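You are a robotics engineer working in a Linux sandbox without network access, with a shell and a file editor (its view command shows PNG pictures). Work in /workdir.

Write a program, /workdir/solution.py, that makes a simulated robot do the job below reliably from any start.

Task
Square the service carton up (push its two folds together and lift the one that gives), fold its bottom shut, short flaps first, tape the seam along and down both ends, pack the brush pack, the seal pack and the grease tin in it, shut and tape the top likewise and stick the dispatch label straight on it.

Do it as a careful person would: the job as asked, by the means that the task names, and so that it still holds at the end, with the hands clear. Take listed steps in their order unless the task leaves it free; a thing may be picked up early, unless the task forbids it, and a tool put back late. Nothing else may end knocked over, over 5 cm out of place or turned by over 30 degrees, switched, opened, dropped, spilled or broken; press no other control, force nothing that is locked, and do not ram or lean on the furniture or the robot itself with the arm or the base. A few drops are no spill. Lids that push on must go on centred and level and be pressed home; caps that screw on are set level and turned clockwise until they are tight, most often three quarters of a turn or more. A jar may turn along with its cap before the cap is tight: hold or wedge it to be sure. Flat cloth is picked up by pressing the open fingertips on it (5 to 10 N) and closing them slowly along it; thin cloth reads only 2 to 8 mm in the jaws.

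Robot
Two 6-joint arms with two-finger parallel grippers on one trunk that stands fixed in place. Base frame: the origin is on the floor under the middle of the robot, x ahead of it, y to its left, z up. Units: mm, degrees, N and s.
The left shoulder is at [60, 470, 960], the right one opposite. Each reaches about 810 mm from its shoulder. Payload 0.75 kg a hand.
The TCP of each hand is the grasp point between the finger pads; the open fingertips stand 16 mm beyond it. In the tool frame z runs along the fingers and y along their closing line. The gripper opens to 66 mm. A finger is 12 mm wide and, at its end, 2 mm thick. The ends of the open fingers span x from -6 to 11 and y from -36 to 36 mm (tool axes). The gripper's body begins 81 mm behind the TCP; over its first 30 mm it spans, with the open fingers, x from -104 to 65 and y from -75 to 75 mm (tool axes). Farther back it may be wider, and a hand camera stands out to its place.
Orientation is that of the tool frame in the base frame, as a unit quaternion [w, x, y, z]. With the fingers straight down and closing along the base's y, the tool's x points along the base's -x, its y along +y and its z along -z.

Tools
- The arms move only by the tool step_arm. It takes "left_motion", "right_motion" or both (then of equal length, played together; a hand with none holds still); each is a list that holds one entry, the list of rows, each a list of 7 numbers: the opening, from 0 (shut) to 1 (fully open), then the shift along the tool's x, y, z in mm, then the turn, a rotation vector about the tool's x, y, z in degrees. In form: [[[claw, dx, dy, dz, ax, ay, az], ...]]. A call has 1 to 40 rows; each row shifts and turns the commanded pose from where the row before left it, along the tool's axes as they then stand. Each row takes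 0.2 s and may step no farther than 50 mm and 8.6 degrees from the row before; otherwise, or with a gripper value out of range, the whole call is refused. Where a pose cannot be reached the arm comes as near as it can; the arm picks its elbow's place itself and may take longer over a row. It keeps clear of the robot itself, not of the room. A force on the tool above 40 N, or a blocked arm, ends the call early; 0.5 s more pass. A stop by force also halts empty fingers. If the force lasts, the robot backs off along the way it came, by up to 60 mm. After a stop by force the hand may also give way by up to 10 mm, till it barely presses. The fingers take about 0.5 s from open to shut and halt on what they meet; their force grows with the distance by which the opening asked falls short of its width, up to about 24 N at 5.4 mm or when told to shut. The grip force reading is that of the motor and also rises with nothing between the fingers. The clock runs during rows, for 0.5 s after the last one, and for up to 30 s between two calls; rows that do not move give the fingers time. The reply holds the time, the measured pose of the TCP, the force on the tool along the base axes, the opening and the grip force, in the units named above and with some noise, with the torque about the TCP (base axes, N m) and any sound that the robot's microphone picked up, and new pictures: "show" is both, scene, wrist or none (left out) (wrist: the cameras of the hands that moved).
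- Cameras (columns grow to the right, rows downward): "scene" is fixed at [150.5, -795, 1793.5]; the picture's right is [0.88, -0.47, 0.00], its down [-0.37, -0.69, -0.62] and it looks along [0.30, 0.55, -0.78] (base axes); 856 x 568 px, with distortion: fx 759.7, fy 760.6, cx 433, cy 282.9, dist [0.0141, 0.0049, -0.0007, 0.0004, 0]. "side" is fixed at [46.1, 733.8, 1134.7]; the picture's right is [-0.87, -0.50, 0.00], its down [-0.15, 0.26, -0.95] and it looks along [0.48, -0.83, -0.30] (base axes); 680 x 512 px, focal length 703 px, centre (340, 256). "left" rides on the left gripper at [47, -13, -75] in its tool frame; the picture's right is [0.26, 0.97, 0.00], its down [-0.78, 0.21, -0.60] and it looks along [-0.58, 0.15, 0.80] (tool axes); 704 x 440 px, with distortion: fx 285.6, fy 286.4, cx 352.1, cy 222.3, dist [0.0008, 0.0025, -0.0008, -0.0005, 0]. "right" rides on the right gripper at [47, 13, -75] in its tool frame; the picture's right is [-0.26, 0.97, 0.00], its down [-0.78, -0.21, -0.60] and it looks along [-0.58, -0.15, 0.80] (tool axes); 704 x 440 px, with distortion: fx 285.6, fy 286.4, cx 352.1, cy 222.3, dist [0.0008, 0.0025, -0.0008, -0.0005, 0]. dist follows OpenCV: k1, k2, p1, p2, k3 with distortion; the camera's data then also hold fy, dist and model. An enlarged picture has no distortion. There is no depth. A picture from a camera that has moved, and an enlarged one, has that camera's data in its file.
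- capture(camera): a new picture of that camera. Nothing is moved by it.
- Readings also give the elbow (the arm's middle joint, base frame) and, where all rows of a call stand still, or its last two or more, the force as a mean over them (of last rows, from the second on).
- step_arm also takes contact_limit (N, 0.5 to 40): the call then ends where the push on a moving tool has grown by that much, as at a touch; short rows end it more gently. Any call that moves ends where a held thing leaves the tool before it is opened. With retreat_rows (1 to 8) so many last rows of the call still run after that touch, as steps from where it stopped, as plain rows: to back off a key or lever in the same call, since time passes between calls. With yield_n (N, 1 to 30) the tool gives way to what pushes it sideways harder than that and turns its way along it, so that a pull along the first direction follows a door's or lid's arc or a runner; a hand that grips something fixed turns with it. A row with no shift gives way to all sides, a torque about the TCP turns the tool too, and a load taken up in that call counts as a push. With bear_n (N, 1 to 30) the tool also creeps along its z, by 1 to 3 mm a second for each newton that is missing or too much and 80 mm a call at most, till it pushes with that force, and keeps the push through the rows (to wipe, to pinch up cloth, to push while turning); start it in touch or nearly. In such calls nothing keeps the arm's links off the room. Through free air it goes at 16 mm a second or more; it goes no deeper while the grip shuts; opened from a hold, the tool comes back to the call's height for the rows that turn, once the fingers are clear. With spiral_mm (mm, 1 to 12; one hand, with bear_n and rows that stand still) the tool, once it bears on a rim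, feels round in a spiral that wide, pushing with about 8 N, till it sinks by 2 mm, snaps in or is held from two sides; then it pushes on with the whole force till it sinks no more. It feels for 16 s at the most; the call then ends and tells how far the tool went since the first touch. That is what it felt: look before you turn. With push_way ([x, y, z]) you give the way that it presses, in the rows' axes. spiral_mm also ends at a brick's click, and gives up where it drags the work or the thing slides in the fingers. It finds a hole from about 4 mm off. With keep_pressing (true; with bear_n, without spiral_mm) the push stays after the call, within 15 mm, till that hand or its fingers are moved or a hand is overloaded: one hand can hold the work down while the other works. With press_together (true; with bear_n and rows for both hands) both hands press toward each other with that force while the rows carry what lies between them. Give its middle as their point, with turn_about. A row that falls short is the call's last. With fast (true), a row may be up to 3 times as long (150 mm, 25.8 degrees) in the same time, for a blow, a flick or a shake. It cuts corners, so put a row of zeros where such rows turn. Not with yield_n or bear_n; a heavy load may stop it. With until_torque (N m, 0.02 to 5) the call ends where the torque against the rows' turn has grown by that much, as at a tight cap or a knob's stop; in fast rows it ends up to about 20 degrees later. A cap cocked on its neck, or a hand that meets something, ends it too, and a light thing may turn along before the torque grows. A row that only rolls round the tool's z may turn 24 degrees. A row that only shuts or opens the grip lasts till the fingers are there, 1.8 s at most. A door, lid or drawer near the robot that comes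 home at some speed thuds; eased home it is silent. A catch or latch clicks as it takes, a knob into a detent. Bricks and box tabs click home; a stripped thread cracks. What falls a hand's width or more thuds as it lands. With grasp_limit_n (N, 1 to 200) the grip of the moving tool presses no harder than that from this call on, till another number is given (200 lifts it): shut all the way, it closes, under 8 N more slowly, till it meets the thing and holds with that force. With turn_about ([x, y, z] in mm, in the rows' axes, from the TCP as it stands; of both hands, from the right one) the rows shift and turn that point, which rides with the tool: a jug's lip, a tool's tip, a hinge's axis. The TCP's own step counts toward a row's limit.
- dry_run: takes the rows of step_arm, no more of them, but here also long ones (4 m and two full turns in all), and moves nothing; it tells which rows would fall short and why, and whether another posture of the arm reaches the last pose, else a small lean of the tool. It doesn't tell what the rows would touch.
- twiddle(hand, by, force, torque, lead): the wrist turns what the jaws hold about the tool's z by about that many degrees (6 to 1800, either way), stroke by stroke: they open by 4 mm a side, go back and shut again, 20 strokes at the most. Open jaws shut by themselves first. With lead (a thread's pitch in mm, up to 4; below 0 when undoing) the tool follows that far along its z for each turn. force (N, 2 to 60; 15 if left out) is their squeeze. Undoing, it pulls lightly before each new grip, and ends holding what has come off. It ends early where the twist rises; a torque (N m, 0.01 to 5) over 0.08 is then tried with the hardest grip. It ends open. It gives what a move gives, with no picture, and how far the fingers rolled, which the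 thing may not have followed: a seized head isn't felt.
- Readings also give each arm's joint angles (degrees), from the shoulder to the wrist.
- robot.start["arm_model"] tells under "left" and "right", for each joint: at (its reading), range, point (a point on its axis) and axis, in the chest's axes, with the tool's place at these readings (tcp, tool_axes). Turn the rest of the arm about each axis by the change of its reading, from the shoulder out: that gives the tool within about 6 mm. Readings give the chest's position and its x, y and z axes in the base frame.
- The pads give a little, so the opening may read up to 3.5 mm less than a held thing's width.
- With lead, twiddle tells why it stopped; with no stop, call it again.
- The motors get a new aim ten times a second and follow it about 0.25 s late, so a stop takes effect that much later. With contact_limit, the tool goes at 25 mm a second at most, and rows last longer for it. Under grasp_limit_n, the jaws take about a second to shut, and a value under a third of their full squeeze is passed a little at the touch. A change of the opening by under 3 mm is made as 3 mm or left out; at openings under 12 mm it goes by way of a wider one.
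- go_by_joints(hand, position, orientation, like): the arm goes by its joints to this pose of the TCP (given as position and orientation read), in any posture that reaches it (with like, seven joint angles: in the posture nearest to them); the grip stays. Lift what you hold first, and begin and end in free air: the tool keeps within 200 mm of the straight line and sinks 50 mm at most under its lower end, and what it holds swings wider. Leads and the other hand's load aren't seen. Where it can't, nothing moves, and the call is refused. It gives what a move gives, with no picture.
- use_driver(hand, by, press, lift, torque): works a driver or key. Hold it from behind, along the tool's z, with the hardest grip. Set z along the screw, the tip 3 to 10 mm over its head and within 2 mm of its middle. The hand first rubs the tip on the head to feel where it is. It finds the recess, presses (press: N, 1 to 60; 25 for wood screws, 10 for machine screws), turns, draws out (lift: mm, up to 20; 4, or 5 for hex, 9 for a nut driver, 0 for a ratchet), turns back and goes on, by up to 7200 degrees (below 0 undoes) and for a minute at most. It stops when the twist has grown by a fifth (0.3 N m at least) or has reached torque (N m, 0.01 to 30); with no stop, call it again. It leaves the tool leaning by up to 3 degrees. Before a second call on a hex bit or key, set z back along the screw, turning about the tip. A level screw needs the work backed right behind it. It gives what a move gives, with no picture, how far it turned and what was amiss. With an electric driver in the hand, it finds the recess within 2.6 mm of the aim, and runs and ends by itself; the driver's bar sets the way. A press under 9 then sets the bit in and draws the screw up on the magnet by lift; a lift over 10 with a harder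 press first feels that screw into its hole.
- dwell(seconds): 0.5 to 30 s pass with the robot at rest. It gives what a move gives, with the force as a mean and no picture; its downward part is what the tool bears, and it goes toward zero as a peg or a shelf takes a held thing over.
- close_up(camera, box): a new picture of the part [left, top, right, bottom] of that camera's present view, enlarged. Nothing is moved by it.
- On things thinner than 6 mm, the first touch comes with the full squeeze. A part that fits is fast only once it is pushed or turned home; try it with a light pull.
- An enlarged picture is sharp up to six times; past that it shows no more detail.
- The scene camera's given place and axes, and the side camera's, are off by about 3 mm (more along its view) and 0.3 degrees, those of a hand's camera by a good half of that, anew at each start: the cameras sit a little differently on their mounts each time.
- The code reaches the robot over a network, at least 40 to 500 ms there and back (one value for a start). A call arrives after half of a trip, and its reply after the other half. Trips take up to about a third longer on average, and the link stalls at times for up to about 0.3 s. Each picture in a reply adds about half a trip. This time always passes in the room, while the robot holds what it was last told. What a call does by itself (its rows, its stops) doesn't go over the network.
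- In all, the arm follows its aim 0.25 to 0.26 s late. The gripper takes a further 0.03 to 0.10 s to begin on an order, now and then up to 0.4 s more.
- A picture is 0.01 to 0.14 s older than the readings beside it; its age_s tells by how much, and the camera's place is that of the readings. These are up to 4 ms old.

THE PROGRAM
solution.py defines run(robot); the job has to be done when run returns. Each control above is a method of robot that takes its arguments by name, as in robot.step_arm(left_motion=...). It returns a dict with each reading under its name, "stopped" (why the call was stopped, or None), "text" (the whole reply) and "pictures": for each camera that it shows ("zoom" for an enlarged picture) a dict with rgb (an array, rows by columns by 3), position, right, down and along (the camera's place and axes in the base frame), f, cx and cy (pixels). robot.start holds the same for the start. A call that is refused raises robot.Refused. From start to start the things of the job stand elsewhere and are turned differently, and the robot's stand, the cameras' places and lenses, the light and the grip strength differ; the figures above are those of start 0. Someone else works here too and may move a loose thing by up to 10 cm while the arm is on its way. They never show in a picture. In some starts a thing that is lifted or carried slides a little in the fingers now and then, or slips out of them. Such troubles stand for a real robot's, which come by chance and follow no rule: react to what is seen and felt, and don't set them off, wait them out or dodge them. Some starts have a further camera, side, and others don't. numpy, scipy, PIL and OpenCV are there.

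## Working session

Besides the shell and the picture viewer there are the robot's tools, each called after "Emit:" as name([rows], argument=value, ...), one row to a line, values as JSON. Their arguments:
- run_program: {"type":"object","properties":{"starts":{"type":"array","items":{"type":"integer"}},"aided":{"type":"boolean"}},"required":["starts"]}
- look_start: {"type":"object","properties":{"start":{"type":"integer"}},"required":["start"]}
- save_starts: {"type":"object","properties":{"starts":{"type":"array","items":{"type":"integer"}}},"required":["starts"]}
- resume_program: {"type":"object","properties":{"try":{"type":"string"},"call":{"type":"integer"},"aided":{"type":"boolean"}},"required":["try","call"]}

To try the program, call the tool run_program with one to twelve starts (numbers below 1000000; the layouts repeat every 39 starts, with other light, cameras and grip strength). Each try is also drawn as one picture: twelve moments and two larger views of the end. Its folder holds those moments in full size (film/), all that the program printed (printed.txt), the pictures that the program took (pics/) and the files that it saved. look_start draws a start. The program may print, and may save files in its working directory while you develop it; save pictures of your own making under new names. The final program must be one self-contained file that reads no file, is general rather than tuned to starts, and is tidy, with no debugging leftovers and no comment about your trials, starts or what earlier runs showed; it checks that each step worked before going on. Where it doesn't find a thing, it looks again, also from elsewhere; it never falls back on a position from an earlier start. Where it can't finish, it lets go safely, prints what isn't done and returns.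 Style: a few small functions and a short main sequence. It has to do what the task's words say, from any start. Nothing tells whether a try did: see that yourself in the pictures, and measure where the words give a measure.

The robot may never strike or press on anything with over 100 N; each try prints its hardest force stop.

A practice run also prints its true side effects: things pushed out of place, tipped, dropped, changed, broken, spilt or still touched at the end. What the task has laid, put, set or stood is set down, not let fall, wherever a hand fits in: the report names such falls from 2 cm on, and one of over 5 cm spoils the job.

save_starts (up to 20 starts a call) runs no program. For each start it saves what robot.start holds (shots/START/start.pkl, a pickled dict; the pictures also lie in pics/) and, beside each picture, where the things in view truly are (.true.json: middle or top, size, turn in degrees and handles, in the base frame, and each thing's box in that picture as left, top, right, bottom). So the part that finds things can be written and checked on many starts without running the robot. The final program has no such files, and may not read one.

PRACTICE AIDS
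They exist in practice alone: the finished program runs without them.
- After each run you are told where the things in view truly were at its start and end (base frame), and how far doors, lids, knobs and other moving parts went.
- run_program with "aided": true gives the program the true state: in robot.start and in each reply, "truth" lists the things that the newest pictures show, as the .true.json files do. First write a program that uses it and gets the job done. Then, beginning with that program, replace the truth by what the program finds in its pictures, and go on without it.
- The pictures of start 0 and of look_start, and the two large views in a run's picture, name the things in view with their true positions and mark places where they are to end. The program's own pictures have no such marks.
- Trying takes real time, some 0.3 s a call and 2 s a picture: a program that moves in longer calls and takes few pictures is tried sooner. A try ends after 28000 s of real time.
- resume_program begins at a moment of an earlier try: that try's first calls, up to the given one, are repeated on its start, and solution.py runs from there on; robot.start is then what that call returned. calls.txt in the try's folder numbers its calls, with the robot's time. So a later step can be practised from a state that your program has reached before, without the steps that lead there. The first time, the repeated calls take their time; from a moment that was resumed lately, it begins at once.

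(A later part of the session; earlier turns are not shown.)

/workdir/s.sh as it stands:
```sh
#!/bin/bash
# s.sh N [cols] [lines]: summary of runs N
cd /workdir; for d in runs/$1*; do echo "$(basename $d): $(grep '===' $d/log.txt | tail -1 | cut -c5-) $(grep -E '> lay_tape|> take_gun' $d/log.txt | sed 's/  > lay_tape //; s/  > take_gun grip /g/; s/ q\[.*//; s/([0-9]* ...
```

Emit:
run_program(starts=[0,5,6,17,19,33,2,8], aided=true)

```text
start 0: the program ran to its end; ended at 2512 s after 809 calls; force stops 0; side effects: none; picture: runs/096_start0/film.png
truly, at the start (base frame, mm): service carton middle [490.0, -75.0, 742.0], turned -90.0 degrees; brush pack middle [547.0, 288.0, 755.0], turned 131.0 degrees; service carton inside top [445.0, -75.0, 818.0], turned -90.0 degrees; seal pack middle [437.0, 189.0, 753.0], turned -103.0 degrees; grease tin middle [390.0, 94.0, 757.0], turned -34.0 degrees; dispatch label middle [540.0, 150.0, 815.0], turned -90.0 degrees; label feeder middle [566.0, 150.0, 777.0], turned -90.0 degrees; service carton left bottom flap middle [405.0, -40.0, 748.0], turned to 0.0 degrees (shut 90.0, open 0.0); service carton front bottom flap middle [401.0, -75.0, 742.0], turned to 0.0 degrees (shut 90.0, open 0.0); service carton left wall middle [490.0, -40.0, 748.0], turned to 2.0 degrees (shut 90.0, open 0.0); service carton back bottom flap middle [401.0, -225.0, 751.0], turned to 0.0 degrees (shut 90.0, open 0.0); service carton right bottom flap middle [405.0, -260.0, 744.0], turned to -0.0 degrees (shut 90.0, open 0.0); service carton left top flap middle [575.0, -40.0, 748.0], turned to 0.0 degrees (shut 90.0, open 0.0); service carton back wall middle [490.0, -225.0, 751.0], turned to 178.0 degrees (shut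 90.0, open 0.0); service carton front top flap middle [579.0, -75.0, 742.0], turned to 0.0 degrees (shut 90.0, open 0.0); service carton right wall middle [490.0, -260.0, 744.0], turned to 2.0 degrees (shut 90.0, open 0.0)
truly, at the end (base frame, mm): service carton middle [426.0, -87.0, 792.0], turned -11.0 degrees; dispatch label middle [407.0, -133.0, 845.0], turned -103.0 degrees; service carton front top flap middle [419.0, -125.0, 843.0], turned to 90.3 degrees (shut 90.0, open 0.0); service carton left top flap middle [342.0, -149.0, 839.0], turned to 90.0 degrees (shut 90.0, open 0.0); service carton back top flap middle [409.0, -201.0, 843.0], turned to 90.1 degrees (shut 90.0, open 0.0); service carton right top flap middle [486.0, -178.0, 839.0], turned to 90.0 degrees (shut 90.0, open 0.0); service carton left wall middle [304.0, -143.0, 792.0], turned to 88.4 degrees (shut 90.0, open 0.0); service carton back wall middle [402.0, -239.0, 792.0], turned to 91.6 degrees (shut 90.0, open 0.0); service carton left bottom flap middle [342.0, -149.0, 745.0], turned to 89.7 degrees (shut 90.0, open 0.0); service carton front bottom flap middle [419.0, -125.0, 742.0], turned to 90.0 degrees (shut 90.0, open 0.0); service carton right wall middle [524.0, -184.0, 792.0], turned to 88.4 degrees (shut 90.0, open 0.0); label feeder middle [566.0, 150.0, 777.0], turned -90.0 degrees
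truly, parts that move: service carton left bottom flap turns from 90 (shut) to 0 (open) degrees: 0 at the start, 0 to 130.9 on the way, 89.7 at the end; service carton front bottom flap turns from 90 (shut) to 0 (open) degrees: 0 at the start, -1.5 to 90.4 on the way, 90 at the end; service carton left wall turns from 90 (shut) to 0 (open) degrees: 2 at the start, 2 to 129.5 on the way, 88.4 at the end; service carton back bottom flap turns from 90 (shut) to 0 (open) degrees: 0 at the start, -18 to 90.4 on the way, 90 at the end; service carton right bottom flap turns from 90 (shut) to 0 (open) degrees: -0 at the start, -0 to 133.4 on the way, 89.7 at the end; service carton left top flap turns from 90 (shut) to 0 (open) degrees: 0 at the start, 0 to 137.8 on the way, 90 at the end; service carton back wall turns from 90 (shut) to 0 (open) degrees: 178 at the start, 50.5 to 178 on the way, 91.6 at the end; service carton front top flap turns from 90 (shut) to 0 (open) degrees: 0 at the start, -56.1 to 90.4 on the way, 90.3 at the end

start 5: the program ran to its end; ended at 731 s after 247 calls; force stops 2, the hardest at 46 N; side effects: none; picture: runs/096_start5/film.png
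truly, at the start (base frame, mm): service carton middle [455.0, -137.0, 742.0], turned -63.0 degrees; brush pack middle [425.0, 149.0, 755.0], turned -113.0 degrees; service carton inside top [415.0, -157.0, 818.0], turned -63.0 degrees; seal pack middle [520.0, 226.0, 753.0], turned 100.0 degrees; grease tin middle [500.0, 329.0, 757.0], turned 67.0 degrees; dispatch label middle [521.0, 95.0, 815.0], turned -81.0 degrees; service carton left bottom flap middle [363.0, -144.0, 748.0], turned to 0.0 degrees (shut 90.0, open 0.0); service carton front bottom flap middle [375.0, -177.0, 742.0], turned to 0.0 degrees (shut 90.0, open 0.0); service carton left wall middle [439.0, -106.0, 748.0], turned to 2.0 degrees (shut 90.0, open 0.0); service carton left top flap middle [515.0, -68.0, 748.0], turned to 0.0 degrees (shut 90.0, open 0.0); service carton front top flap middle [534.0, -97.0, 742.0], turned to 0.0 degrees (shut 90.0, open 0.0); label feeder middle [546.0, 99.0, 777.0], turned -81.0 degrees; service carton back bottom flap middle [443.0, -311.0, 751.0], turned to 0.0 degrees (shut 90.0, open 0.0); service carton back wall middle [522.0, -271.0, 751.0], turned to 178.0 degrees (shut 90.0, open 0.0); service carton right bottom flap middle [462.0, -341.0, 744.0], turned to -0.0 degrees (shut 90.0, open 0.0); service carton right wall middle [538.0, -303.0, 744.0], turned to 2.0 degrees (shut 90.0, open 0.0)
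truly, at the end (base frame, mm): service carton middle [367.0, -8.0, 742.0], turned -61.0 degrees; brush pack middle [382.0, 273.0, 755.0], turned -180.0 degrees; service carton inside top [328.0, -29.0, 818.0], turned -61.0 degrees; seal pack middle [520.0, 226.0, 753.0], turned 100.0 degrees; grease tin middle [500.0, 329.0, 757.0], turned 67.0 degrees; dispatch label middle [521.0, 95.0, 815.0], turned -81.0 degrees; service carton left wall middle [350.0, 23.0, 752.0], turned to 5.1 degrees (shut 90.0, open 0.0); service carton right wall middle [457.0, -169.0, 748.0], turned to 5.1 degrees (shut 90.0, open 0.0); service carton left top flap middle [425.0, 65.0, 752.0], turned to 0.1 degrees (shut 90.0, open 0.0); service carton back top flap middle [518.0, -95.0, 759.0], turned to 0.1 degrees (shut 90.0, open 0.0); service carton back wall middle [440.0, -138.0, 759.0], turned to 174.9 degrees (shut 90.0, open 0.0); service carton front top flap middle [445.0, 35.0, 742.0], turned to 0.3 degrees (shut 90.0, open 0.0); service carton left bottom flap middle [276.0, -18.0, 752.0], turned to 0.1 degrees (shut 90.0, open 0.0); service carton right bottom flap middle [383.0, -210.0, 749.0], turned to 0.5 degrees (shut 90.0, open 0.0); service carton front bottom flap middle [290.0, -51.0, 742.0], turned to 0.3 degrees (shut 90.0, open 0.0); service carton back bottom flap middle [362.0, -181.0, 759.0], turned to -0.1 degrees (shut 90.0, open 0.0)
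truly, parts that move: service carton left bottom flap turns from 90 (shut) to 0 (open) degrees: 0 at the start, 0 to 0.1 on the way, 0.1 at the end; service carton front bottom flap turns from 90 (shut) to 0 (open) degrees: 0 at the start, 0 to 0.9 on the way, 0.3 at the end; service carton left wall turns from 90 (shut) to 0 (open) degrees: 2 at the start, 2 to 90 on the way, 5.1 at the end; service carton left top flap turns from 90 (shut) to 0 (open) degrees: 0 at the start, 0 to 0.2 on the way, 0.1 at the end; service carton front top flap turns from 90 (shut) to 0 (open) degrees: 0 at the start, 0 to 0.7 on the way, 0.3 at the end; service carton back bottom flap turns from 90 (shut) to 0 (open) degrees: 0 at the start, -0.1 to 0 on the way, -0.1 at the end; service carton back wall turns from 90 (shut) to 0 (open) degrees: 178 at the start, 90 to 178 on the way, 174.9 at the end; service carton right bottom flap turns from 90 (shut) to 0 (open) degrees: -0 at the start, -0 to 1.1 on the way, 0.5 at the end
EXC Failed('a move was stopped: stopped in row 3 (left hand): the force on the tool passed its limit at 46 N (the readings are from after the stop); the c

start 6: the program ran to its end; ended at 2466 s after 770 calls; force stops 0; side effects: none; picture: runs/096_start6/film.png
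truly, at the start (base frame, mm): service carton middle [426.0, -293.0, 742.0], turned -101.0 degrees; brush pack middle [390.0, 146.0, 755.0], turned 69.0 degrees; service carton inside top [383.0, -284.0, 818.0], turned -101.0 degrees; seal pack middle [292.0, -101.0, 753.0], turned 168.0 degrees; grease tin middle [292.0, 79.0, 757.0], turned -111.0 degrees; dispatch label middle [440.0, -50.0, 815.0], turned -90.0 degrees; service carton front bottom flap middle [339.0, -276.0, 742.0], turned to 0.0 degrees (shut 90.0, open 0.0); service carton left bottom flap middle [350.0, -242.0, 748.0], turned to 0.0 degrees (shut 90.0, open 0.0); service carton back bottom flap middle [311.0, -423.0, 751.0], turned to 0.0 degrees (shut 90.0, open 0.0); service carton left wall middle [433.0, -258.0, 748.0], turned to 2.0 degrees (shut 90.0, open 0.0); service carton back wall middle [398.0, -440.0, 751.0], turned to 178.0 degrees (shut 90.0, open 0.0); service carton right bottom flap middle [308.0, -458.0, 744.0], turned to -0.0 degrees (shut 90.0, open 0.0); service carton right wall middle [391.0, -474.0, 744.0], turned to 2.0 degrees (shut 90.0, open 0.0); service carton left top flap middle [516.0, -274.0, 748.0], turned to 0.0 degrees (shut 90.0, open 0.0); service carton front top flap middle [514.0, -309.0, 742.0], turned to 0.0 degrees (shut 90.0, open 0.0); service carton back top flap middle [485.0, -457.0, 751.0], turned to 0.0 degrees (shut 90.0, open 0.0)
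truly, at the end (base frame, mm): service carton middle [357.0, -111.0, 792.0], turned -9.0 degrees; brush pack middle [290.0, -153.0, 762.0], turned -99.0 degrees; service carton inside top [345.0, -187.0, 748.0], turned -9.0 degrees; seal pack middle [411.0, -169.0, 760.0], turned 82.0 degrees; grease tin middle [449.0, 267.0, 757.0], turned -110.0 degrees; dispatch label middle [440.0, -49.0, 815.0], turned -90.0 degrees; red tape gun middle [385.0, -660.0, 769.0], turned 12.0 degrees
truly, parts that move: service carton front bottom flap turns from 90 (shut) to 0 (open) degrees: 0 at the start, -1.5 to 90.4 on the way, 90.2 at the end; service carton left bottom flap turns from 90 (shut) to 0 (open) degrees: 0 at the start, 0 to 129.2 on the way, 89.9 at the end; service carton back bottom flap turns from 90 (shut) to 0 (open) degrees: 0 at the start, -17.8 to 90.5 on the way, 90.1 at the end; service carton left wall turns from 90 (shut) to 0 (open) degrees: 2 at the start, 2 to 128.7 on the way, 89 at the end; service carton back wall turns from 90 (shut) to 0 (open) degrees: 178 at the start, 51.3 to 178 on the way, 91 at the end; service carton right bottom flap turns from 90 (shut) to 0 (open) degrees: -0 at the start, -0 to 133.8 on the way, 89.9 at the end; service carton right wall turns from 90 (shut) to 0 (open) degrees: 2 at the start, 2 to 128.7 on the way, 89 at the end; service carton left top flap turns from 90 (shut) to 0 (open) degrees: 0 at the start, 0 to 0 on the way, 0 at the end
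EXC Failed('the seal pack is not to be seen')

start 17: the program ran to its end; ended at 2517 s after 776 calls; force stops 0; side effects: none; picture: runs/096_start17/film.png
truly, at the start (base frame, mm): service carton middle [440.0, -125.0, 742.0], turned -90.0 degrees; brush pack middle [303.0, 32.0, 755.0], turned -78.0 degrees; service carton inside top [395.0, -125.0, 818.0], turned -90.0 degrees; seal pack middle [403.0, 181.0, 753.0], turned 15.0 degrees; grease tin middle [303.0, 224.0, 757.0], turned -46.0 degrees; dispatch label middle [490.0, 100.0, 815.0], turned -90.0 degrees; service carton left bottom flap middle [355.0, -90.0, 748.0], turned to 0.0 degrees (shut 90.0, open 0.0); service carton front bottom flap middle [351.0, -125.0, 742.0], turned to 0.0 degrees (shut 90.0, open 0.0); label feeder middle [516.0, 100.0, 777.0], turned -90.0 degrees; service carton left wall middle [440.0, -90.0, 748.0], turned to 2.0 degrees (shut 90.0, open 0.0); service carton back bottom flap middle [351.0, -275.0, 751.0], turned to 0.0 degrees (shut 90.0, open 0.0); service carton back wall middle [440.0, -275.0, 751.0], turned to 178.0 degrees (shut 90.0, open 0.0); service carton right bottom flap middle [355.0, -310.0, 744.0], turned to -0.0 degrees (shut 90.0, open 0.0); service carton left top flap middle [525.0, -90.0, 748.0], turned to 0.0 degrees (shut 90.0, open 0.0); service carton front top flap middle [529.0, -125.0, 742.0], turned to 0.0 degrees (shut 90.0, open 0.0); service carton right wall middle [440.0, -310.0, 744.0], turned to 2.0 degrees (shut 90.0, open 0.0)
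truly, at the end (base frame, mm): service carton middle [410.0, -79.0, 792.0], turned -9.0 degrees; dispatch label middle [390.0, -124.0, 845.0], turned -98.0 degrees; service carton front top flap middle [404.0, -116.0, 843.0], turned to 90.3 degrees (shut 90.0, open 0.0); service carton left top flap middle [325.0, -143.0, 839.0], turned to 90.1 degrees (shut 90.0, open 0.0); service carton back top flap middle [392.0, -193.0, 843.0], turned to 90.1 degrees (shut 90.0, open 0.0); service carton right top flap middle [471.0, -166.0, 839.0], turned to 90.0 degrees (shut 90.0, open 0.0); service carton left wall middle [288.0, -137.0, 792.0], turned to 89.9 degrees (shut 90.0, open 0.0); service carton back wall middle [386.0, -230.0, 792.0], turned to 90.1 degrees (shut 90.0, open 0.0); service carton right wall middle [508.0, -173.0, 792.0], turned to 89.9 degrees (shut 90.0, open 0.0); label feeder middle [516.0, 100.0, 777.0], turned -90.0 degrees
truly, parts that move: service carton left bottom flap turns from 90 (shut) to 0 (open) degrees: 0 at the start, 0 to 129.3 on the way, 89.7 at the end; service carton front bottom flap turns from 90 (shut) to 0 (open) degrees: 0 at the start, -1.5 to 90.6 on the way, 90 at the end; service carton left wall turns from 90 (shut) to 0 (open) degrees: 2 at the start, 2 to 131.2 on the way, 89.9 at the end; service carton back bottom flap turns from 90 (shut) to 0 (open) degrees: 0 at the start, -4 to 90.4 on the way, 90 at the end; service carton back wall turns from 90 (shut) to 0 (open) degrees: 178 at the start, 48.8 to 178 on the way, 90.1 at the end; service carton right bottom flap turns from 90 (shut) to 0 (open) degrees: -0 at the start, -0 to 134.3 on the way, 89.7 at the end; service carton left top flap turns from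 90 (shut) to 0 (open) degrees: 0 at the start, 0 to 137.4 on the way, 90.1 at the end; service carton front top flap turns from 90 (shut) to 0 (open) degrees: 0 at the start, -45 to 90.4 on the way, 90.3 at the end

start 19: the program ran to its end; ended at 1779 s after 546 calls; force stops 0; side effects: none; picture: runs/096_start19/film.png
truly, at the start (base frame, mm): service carton middle [409.0, -250.0, 742.0], turned -69.0 degrees; brush pack middle [409.0, 125.0, 755.0], turned 74.0 degrees; service carton inside top [367.0, -266.0, 818.0], turned -69.0 degrees; seal pack middle [322.0, 97.0, 753.0], turned 176.0 degrees; grease tin middle [482.0, 248.0, 757.0], turned -86.0 degrees; dispatch label middle [436.0, -9.0, 815.0], turned -84.0 degrees; service carton left wall middle [397.0, -218.0, 748.0], turned to 2.0 degrees (shut 90.0, open 0.0); label feeder middle [462.0, -6.0, 777.0], turned -84.0 degrees; service carton left bottom flap middle [317.0, -247.0, 748.0], turned to 0.0 degrees (shut 90.0, open 0.0); service carton front bottom flap middle [326.0, -282.0, 742.0], turned to 0.0 degrees (shut 90.0, open 0.0); service carton back wall middle [462.0, -391.0, 751.0], turned to 178.0 degrees (shut 90.0, open 0.0); service carton left top flap middle [476.0, -188.0, 748.0], turned to 0.0 degrees (shut 90.0, open 0.0); service carton back bottom flap middle [379.0, -422.0, 751.0], turned to 0.0 degrees (shut 90.0, open 0.0); service carton front top flap middle [492.0, -219.0, 742.0], turned to 0.0 degrees (shut 90.0, open 0.0); service carton back top flap middle [545.0, -360.0, 751.0], turned to 0.0 degrees (shut 90.0, open 0.0); service carton right wall middle [474.0, -424.0, 744.0], turned to 2.0 degrees (shut 90.0, open 0.0)
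truly, at the end (base frame, mm): service carton middle [355.0, -140.0, 792.0], turned -10.0 degrees; brush pack middle [289.0, -180.0, 762.0], turned 83.0 degrees; service carton inside top [341.0, -216.0, 748.0], turned -10.0 degrees; seal pack middle [342.0, -57.0, 753.0], turned 92.0 degrees; grease tin middle [482.0, 248.0, 757.0], turned -86.0 degrees; dispatch label middle [436.0, -9.0, 815.0], turned -84.0 degrees
truly, parts that move: service carton left wall turns from 90 (shut) to 0 (open) degrees: 2 at the start, 2 to 133.4 on the way, 88.5 at the end; service carton left bottom flap turns from 90 (shut) to 0 (open) degrees: 0 at the start, 0 to 132.7 on the way, 89.9 at the end; service carton front bottom flap turns from 90 (shut) to 0 (open) degrees: 0 at the start, -11.6 to 90.4 on the way, 90.2 at the end; service carton back wall turns from 90 (shut) to 0 (open) degrees: 178 at the start, 46.6 to 178 on the way, 91.5 at the end; service carton left top flap turns from 90 (shut) to 0 (open) degrees: 0 at the start, 0 to 0.7 on the way, 0.6 at the end; service carton back bottom flap turns from 90 (shut) to 0 (open) degrees: 0 at the start, -16.2 to 90.5 on the way, 90.2 at the end; service carton front top flap turns from 90 (shut) to 0 (open) degrees: 0 at the start, -46.7 to 4.2 on the way, -23.9 at the end; service carton back top flap turns from 90 (shut) to 0 (open) degrees: 0 at the start, -47.9 to 3.6 on the way, -25.5 at the end
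EXC Failed('the seal pack is not to be seen')

start 33: the program ran to its end; ended at 2445 s after 759 calls; force stops 0; side effects: none; picture: runs/096_start33/film.png
truly, at the start (base frame, mm): service carton middle [440.0, -225.0, 742.0], turned -90.0 degrees; brush pack middle [419.0, 194.0, 755.0], turned -172.0 degrees; service carton inside top [395.0, -225.0, 818.0], turned -90.0 degrees; seal pack middle [297.0, 142.0, 753.0], turned -98.0 degrees; grease tin middle [467.0, 108.0, 757.0], turned 23.0 degrees; dispatch label middle [490.0, 0.0, 815.0], turned -90.0 degrees; service carton left bottom flap middle [355.0, -190.0, 748.0], turned to 0.0 degrees (shut 90.0, open 0.0); service carton left wall middle [440.0, -190.0, 748.0], turned to 2.0 degrees (shut 90.0, open 0.0); service carton front bottom flap middle [351.0, -225.0, 742.0], turned to 0.0 degrees (shut 90.0, open 0.0); service carton left top flap middle [525.0, -190.0, 748.0], turned to 0.0 degrees (shut 90.0, open 0.0); label feeder middle [516.0, 0.0, 777.0], turned -90.0 degrees; service carton front top flap middle [529.0, -225.0, 742.0], turned to 0.0 degrees (shut 90.0, open 0.0); service carton back bottom flap middle [351.0, -375.0, 751.0], turned to 0.0 degrees (shut 90.0, open 0.0); service carton back wall middle [440.0, -375.0, 751.0], turned to 178.0 degrees (shut 90.0, open 0.0); service carton right bottom flap middle [355.0, -410.0, 744.0], turned to -0.0 degrees (shut 90.0, open 0.0); service carton right wall middle [440.0, -410.0, 744.0], turned to 2.0 degrees (shut 90.0, open 0.0)
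truly, at the end (base frame, mm): service carton middle [384.0, -66.0, 792.0], turned -10.0 degrees; dispatch label middle [365.0, -113.0, 845.0], turned -97.0 degrees; service carton front top flap middle [377.0, -104.0, 843.0], turned to 90.3 degrees (shut 90.0, open 0.0); service carton left top flap middle [299.0, -129.0, 839.0], turned to 90.0 degrees (shut 90.0, open 0.0); service carton back top flap middle [365.0, -180.0, 843.0], turned to 90.1 degrees (shut 90.0, open 0.0); service carton right top flap middle [444.0, -155.0, 839.0], turned to 90.0 degrees (shut 90.0, open 0.0); service carton left wall middle [261.0, -123.0, 792.0], turned to 89.3 degrees (shut 90.0, open 0.0); service carton back wall middle [359.0, -218.0, 792.0], turned to 90.7 degrees (shut 90.0, open 0.0); service carton right wall middle [482.0, -162.0, 792.0], turned to 89.3 degrees (shut 90.0, open 0.0); label feeder middle [516.0, 0.0, 777.0], turned -90.0 degrees; service carton back bottom flap middle [365.0, -180.0, 742.0], turned to 90.0 degrees (shut 90.0, open 0.0)
truly, parts that move: service carton left bottom flap turns from 90 (shut) to 0 (open) degrees: 0 at the start, 0 to 119.9 on the way, 89.7 at the end; service carton left wall turns from 90 (shut) to 0 (open) degrees: 2 at the start, 2 to 130.9 on the way, 89.3 at the end; service carton front bottom flap turns from 90 (shut) to 0 (open) degrees: 0 at the start, -1.5 to 90.3 on the way, 90 at the end; service carton left top flap turns from 90 (shut) to 0 (open) degrees: 0 at the start, 0 to 134.4 on the way, 90 at the end; service carton front top flap turns from 90 (shut) to 0 (open) degrees: 0 at the start, -47.4 to 90.4 on the way, 90.3 at the end; service carton back bottom flap turns from 90 (shut) to 0 (open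) degrees: 0 at the start, -17.9 to 90.3 on the way, 90 at the end; service carton back wall turns from 90 (shut) to 0 (open) degrees: 178 at the start, 49.1 to 178 on the way, 90.7 at the end; service carton right bottom flap turns from 90 (shut) to 0 (open) degrees: -0 at the start, -0 to 132.5 on the way, 89.7 at the end

start 2: the program ran to its end; ended at 3250 s after 1165 calls; force stops 1, the hardest at 40 N; side effects: none; picture: runs/096_start2/film.png
truly, at the start (base frame, mm): service carton middle [354.0, -275.0, 742.0], turned -97.0 degrees; brush pack middle [306.0, 189.0, 755.0], turned 71.0 degrees; service carton inside top [310.0, -270.0, 818.0], turned -97.0 degrees; seal pack middle [288.0, 50.0, 753.0], turned 180.0 degrees; grease tin middle [302.0, -99.0, 757.0], turned -169.0 degrees; dispatch label middle [502.0, 1.0, 815.0], turned -106.0 degrees; service carton back top flap middle [425.0, -435.0, 751.0], turned to 0.0 degrees (shut 90.0, open 0.0); service carton back wall middle [336.0, -424.0, 751.0], turned to 178.0 degrees (shut 90.0, open 0.0); service carton right top flap middle [417.0, -469.0, 744.0], turned to -0.0 degrees (shut 90.0, open 0.0); service carton right wall middle [332.0, -459.0, 744.0], turned to 2.0 degrees (shut 90.0, open 0.0); service carton front top flap middle [443.0, -286.0, 742.0], turned to 0.0 degrees (shut 90.0, open 0.0); service carton left top flap middle [443.0, -250.0, 748.0], turned to 0.0 degrees (shut 90.0, open 0.0); service carton left wall middle [359.0, -240.0, 748.0], turned to 2.0 degrees (shut 90.0, open 0.0); service carton back bottom flap middle [248.0, -413.0, 751.0], turned to 0.0 degrees (shut 90.0, open 0.0); service carton right bottom flap middle [248.0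, -449.0, 744.0], turned to -0.0 degrees (shut 90.0, open 0.0); red tape gun middle [447.0, -612.0, 769.0], turned -12.0 degrees
truly, at the end (base frame, mm): service carton middle [333.0, -63.0, 792.0], turned -7.0 degrees; brush pack middle [256.0, -109.0, 762.0], turned 83.0 degrees; service carton inside top [323.0, -139.0, 748.0], turned -7.0 degrees; seal pack middle [402.0, -118.0, 760.0], turned 89.0 degrees; grease tin middle [323.0, -105.0, 760.0], turned -2.0 degrees; dispatch label middle [317.0, -111.0, 846.0], turned -97.0 degrees; service carton left top flap middle [251.0, -130.0, 839.0], turned to 90.0 degrees (shut 90.0, open 0.0); service carton front top flap middle [328.0, -101.0, 843.0], turned to 90.3 degrees (shut 90.0, open 0.0); service carton left wall middle [213.0, -126.0, 792.0], turned to 89.6 degrees (shut 90.0, open 0.0); service carton back top flap middle [319.0, -178.0, 843.0], turned to 90.2 degrees (shut 90.0, open 0.0); service carton left bottom flap middle [251.0, -130.0, 745.0], turned to 89.7 degrees (shut 90.0, open 0.0); service carton front bottom flap middle [328.0, -101.0, 742.0], turned to 90.0 degrees (shut 90.0, open 0.0); service carton right top flap middle [397.0, -149.0, 839.0], turned to 90.0 degrees (shut 90.0, open 0.0); service carton back wall middle [315.0, -216.0, 792.0], turned to 90.4 degrees (shut 90.0, open 0.0); service carton back bottom flap middle [319.0, -178.0, 742.0], turned to 90.0 degrees (shut 90.0, open 0.0); service carton right bottom flap middle [397.0, -149.0, 745.0], turned to 89.7 degrees (shut 90.0, open 0.0)
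truly, parts that move: service carton back top flap turns from 90 (shut) to 0 (open) degrees: 0 at the start, -47.8 to 90.4 on the way, 90.2 at the end; service carton back wall turns from 90 (shut) to 0 (open) degrees: 178 at the start, 49.9 to 178 on the way, 90.4 at the end; service carton right top flap turns from 90 (shut) to 0 (open) degrees: -0 at the start, -0 to 119.2 on the way, 90 at the end; service carton right wall turns from 90 (shut) to 0 (open) degrees: 2 at the start, 2 to 130.1 on the way, 89.6 at the end; service carton front top flap turns from 90 (shut) to 0 (open) degrees: 0 at the start, -46.9 to 90.4 on the way, 90.3 at the end; service carton left top flap turns from 90 (shut) to 0 (open) degrees: 0 at the start, 0 to 135.9 on the way, 90 at the end; service carton left wall turns from 90 (shut) to 0 (open) degrees: 2 at the start, 2 to 130.1 on the way, 89.6 at the end; service carton back bottom flap turns from 90 (shut) to 0 (open) degrees: 0 at the start, -17.5 to 90.4 on the way, 90 at the end
EXC Failed('a move was stopped: out of reach')

start 8: the program ran to its end; ended at 1259 s after 387 calls; force stops 0; side effects: sk carton front bottom is still touched; picture: runs/096_start8/film.png
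truly, at the start (base frame, mm): brush pack middle [385.0, -53.0, 755.0], turned -69.0 degrees; service carton inside top [509.0, -228.0, 818.0], turned -105.0 degrees; seal pack middle [403.0, 71.0, 753.0], turned -115.0 degrees; grease tin middle [517.0, 129.0, 757.0], turned 125.0 degrees; dispatch label middle [555.0, -30.0, 815.0], turned -84.0 degrees; service carton back bottom flap middle [427.0, -362.0, 751.0], turned to 0.0 degrees (shut 90.0, open 0.0); service carton back wall middle [513.0, -385.0, 751.0], turned to 178.0 degrees (shut 90.0, open 0.0); service carton right bottom flap middle [422.0, -397.0, 744.0], turned to -0.0 degrees (shut 90.0, open 0.0); service carton right wall middle [504.0, -419.0, 744.0], turned to 2.0 degrees (shut 90.0, open 0.0); service carton back top flap middle [599.0, -408.0, 751.0], turned to 0.0 degrees (shut 90.0, open 0.0); label feeder middle [581.0, -28.0, 777.0], turned -84.0 degrees; service carton right top flap middle [586.0, -441.0, 744.0], turned to -0.0 degrees (shut 90.0, open 0.0); service carton front bottom flap middle [466.0, -217.0, 742.0], turned to 0.0 degrees (shut 90.0, open 0.0); service carton left bottom flap middle [479.0, -184.0, 748.0], turned to 0.0 degrees (shut 90.0, open 0.0); service carton left wall middle [561.0, -206.0, 748.0], turned to 2.0 degrees (shut 90.0, open 0.0); service carton front top flap middle [638.0, -263.0, 742.0], turned to 0.0 degrees (shut 90.0, open 0.0)
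truly, at the end (base frame, mm): service carton middle [297.0, 196.0, 810.0], turned -57.0 degrees; brush pack middle [384.0, 269.0, 755.0], turned 0.0 degrees; service carton inside top [285.0, 132.0, 870.0], turned -57.0 degrees; seal pack middle [444.0, 329.0, 753.0], turned -29.0 degrees; grease tin middle [517.0, 130.0, 757.0], turned 125.0 degrees; dispatch label middle [555.0, -30.0, 815.0], turned -84.0 degrees; service carton left bottom flap middle [220.0, 158.0, 887.0], turned to 0.3 degrees (shut 90.0, open 0.0); service carton back bottom flap middle [306.0, 20.0, 825.0], turned to 0.0 degrees (shut 90.0, open 0.0); service carton left wall middle [291.0, 205.0, 887.0], turned to 42.7 degrees (shut 90.0, open 0.0); service carton back wall middle [380.0, 69.0, 825.0], turned to 137.3 degrees (shut 90.0, open 0.0); service carton left top flap middle [362.0, 252.0, 887.0], turned to 0.1 degrees (shut 90.0, open 0.0); service carton front bottom flap middle [223.0, 147.0, 810.0], turned to 0.8 degrees (shut 90.0, open 0.0); service carton back top flap middle [454.0, 118.0, 825.0], turned to 0.4 degrees (shut 90.0, open 0.0); service carton right bottom flap middle [315.0, 13.0, 748.0], turned to 0.4 degrees (shut 90.0, open 0.0); service carton right wall middle [386.0, 60.0, 748.0], turned to 42.7 degrees (shut 90.0, open 0.0); service carton front top flap middle [371.0, 245.0, 810.0], turned to 0.4 degrees (shut 90.0, open 0.0)
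truly, parts that move: service carton back bottom flap turns from 90 (shut) to 0 (open) degrees: 0 at the start, 0 to 0 on the way, 0 at the end; service carton back wall turns from 90 (shut) to 0 (open) degrees: 178 at the start, 80.1 to 178 on the way, 137.3 at the end; service carton right bottom flap turns from 90 (shut) to 0 (open) degrees: -0 at the start, -0.1 to 0.4 on the way, 0.4 at the end; service carton right wall turns from 90 (shut) to 0 (open) degrees: 2 at the start, 2 to 99.9 on the way, 42.7 at the end; service carton back top flap turns from 90 (shut) to 0 (open) degrees: 0 at the start, -0.1 to 0.4 on the way, 0.4 at the end; service carton right top flap turns from 90 (shut) to 0 (open) degrees: -0 at the start, -0 to 1.3 on the way, 1.3 at the end; service carton front bottom flap turns from 90 (shut) to 0 (open) degrees: 0 at the start, 0 to 1 on the way, 0.8 at the end; service carton left bottom flap turns from 90 (shut) to 0 (open) degrees: 0 at the start, -0.1 to 0.3 on the way, 0.3 at the end
EXC Failed('the carton has not opened up')
```

```bash
cd /workdir; ./s.sh 096 150 6
```

```text
096_start0: label done call=805 t=2510 g23.8 T |r|rr|rr|rr|r|r|snap  g24.2 T |r|rrr|rr|rr|r|r|snap  
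 ! the grease tin has been moved
096_start17: label done call=772 t=2516 g32.8 T |r|rrr|rr|rr|r|r|snap  g32.5 T |r|rrr|rr|rr|r|r|snap  
096_start19: brush done call=425 t=1400 g25.4 T |r|rrr|rr|rr|r|r|snap  
 ! the seal pack is not in the hand
 ! the seal pack is not to be seen
EXC Failedthe seal pack is not to be seen) [stages, 1953 f, 1962 attempt, 1791 pack, 1683 put_in, 1669 g, 1908 locate, 783)]
096_start2: tape2 done call=1082 t=3067 g29.7 T |r|rrr|rr|rr|r|r|snap  g29.6 F |r|rrr|rr|rr|r|rsnap, r|snap  g29.6 T |r|rrr|rr|rr|r|r|rsnap  
 ! 5 left hand): 40 N
 ! 7 right hand): the held thing left the tool
 ! the seal pack has got out of reach
 ! 4 left hand): the held thing left the tool
 ! a move was stopped: out of reach
EXC Faileda move was stopped: out of reach) [stages, 1953 f, 1962 attempt, 1791 stick_label, 1749 take_label, 1718 hover, 531 trace, 490 go, 479)]
096_start33: label done call=755 t=2443 g32.4 T |r|rrr|rr|rr|r|r|rsnap  g33.1 T |r|rrr|rr|rr|r|r|r|snap  
096_start5: survey done call=59 t=145 
 ! the carton has not opened up
 ! 3 left hand): 43 N
EXC Failed 3 left hand): 46 N) [stages, 1953 f, 1962 attempt, 1791 square_up, 1257 g, 1908 push_folds, 1217 go, 479)]
096_start6: brush done call=631 t=2042 g32.5 T |r|r|rr|rr|rr|r|r|snap  g31.6 g32.5 T |r|r|rrr|rr|rr|r|r|rsnap  
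 ! 17 right hand): the held thing left the tool
 ! 10 right hand): the arm was blocked
 ! the seal pack is not in the carton
 ! the seal pack is not to be seen
EXC Failedthe seal pack is not to be seen) [stages, 1953 f, 1962 attempt, 1791 pack, 1683 put_in, 1669 g, 1908 locate, 783)]
096_start8: survey done call=58 t=150 
 ! the carton has not opened up
 ! the seal pack has been moved
 ! the carton has not opened up
EXC Failedthe carton has not opened up) [stages, 1953 f, 1962 attempt, 1791 square_up, 1261)]
```

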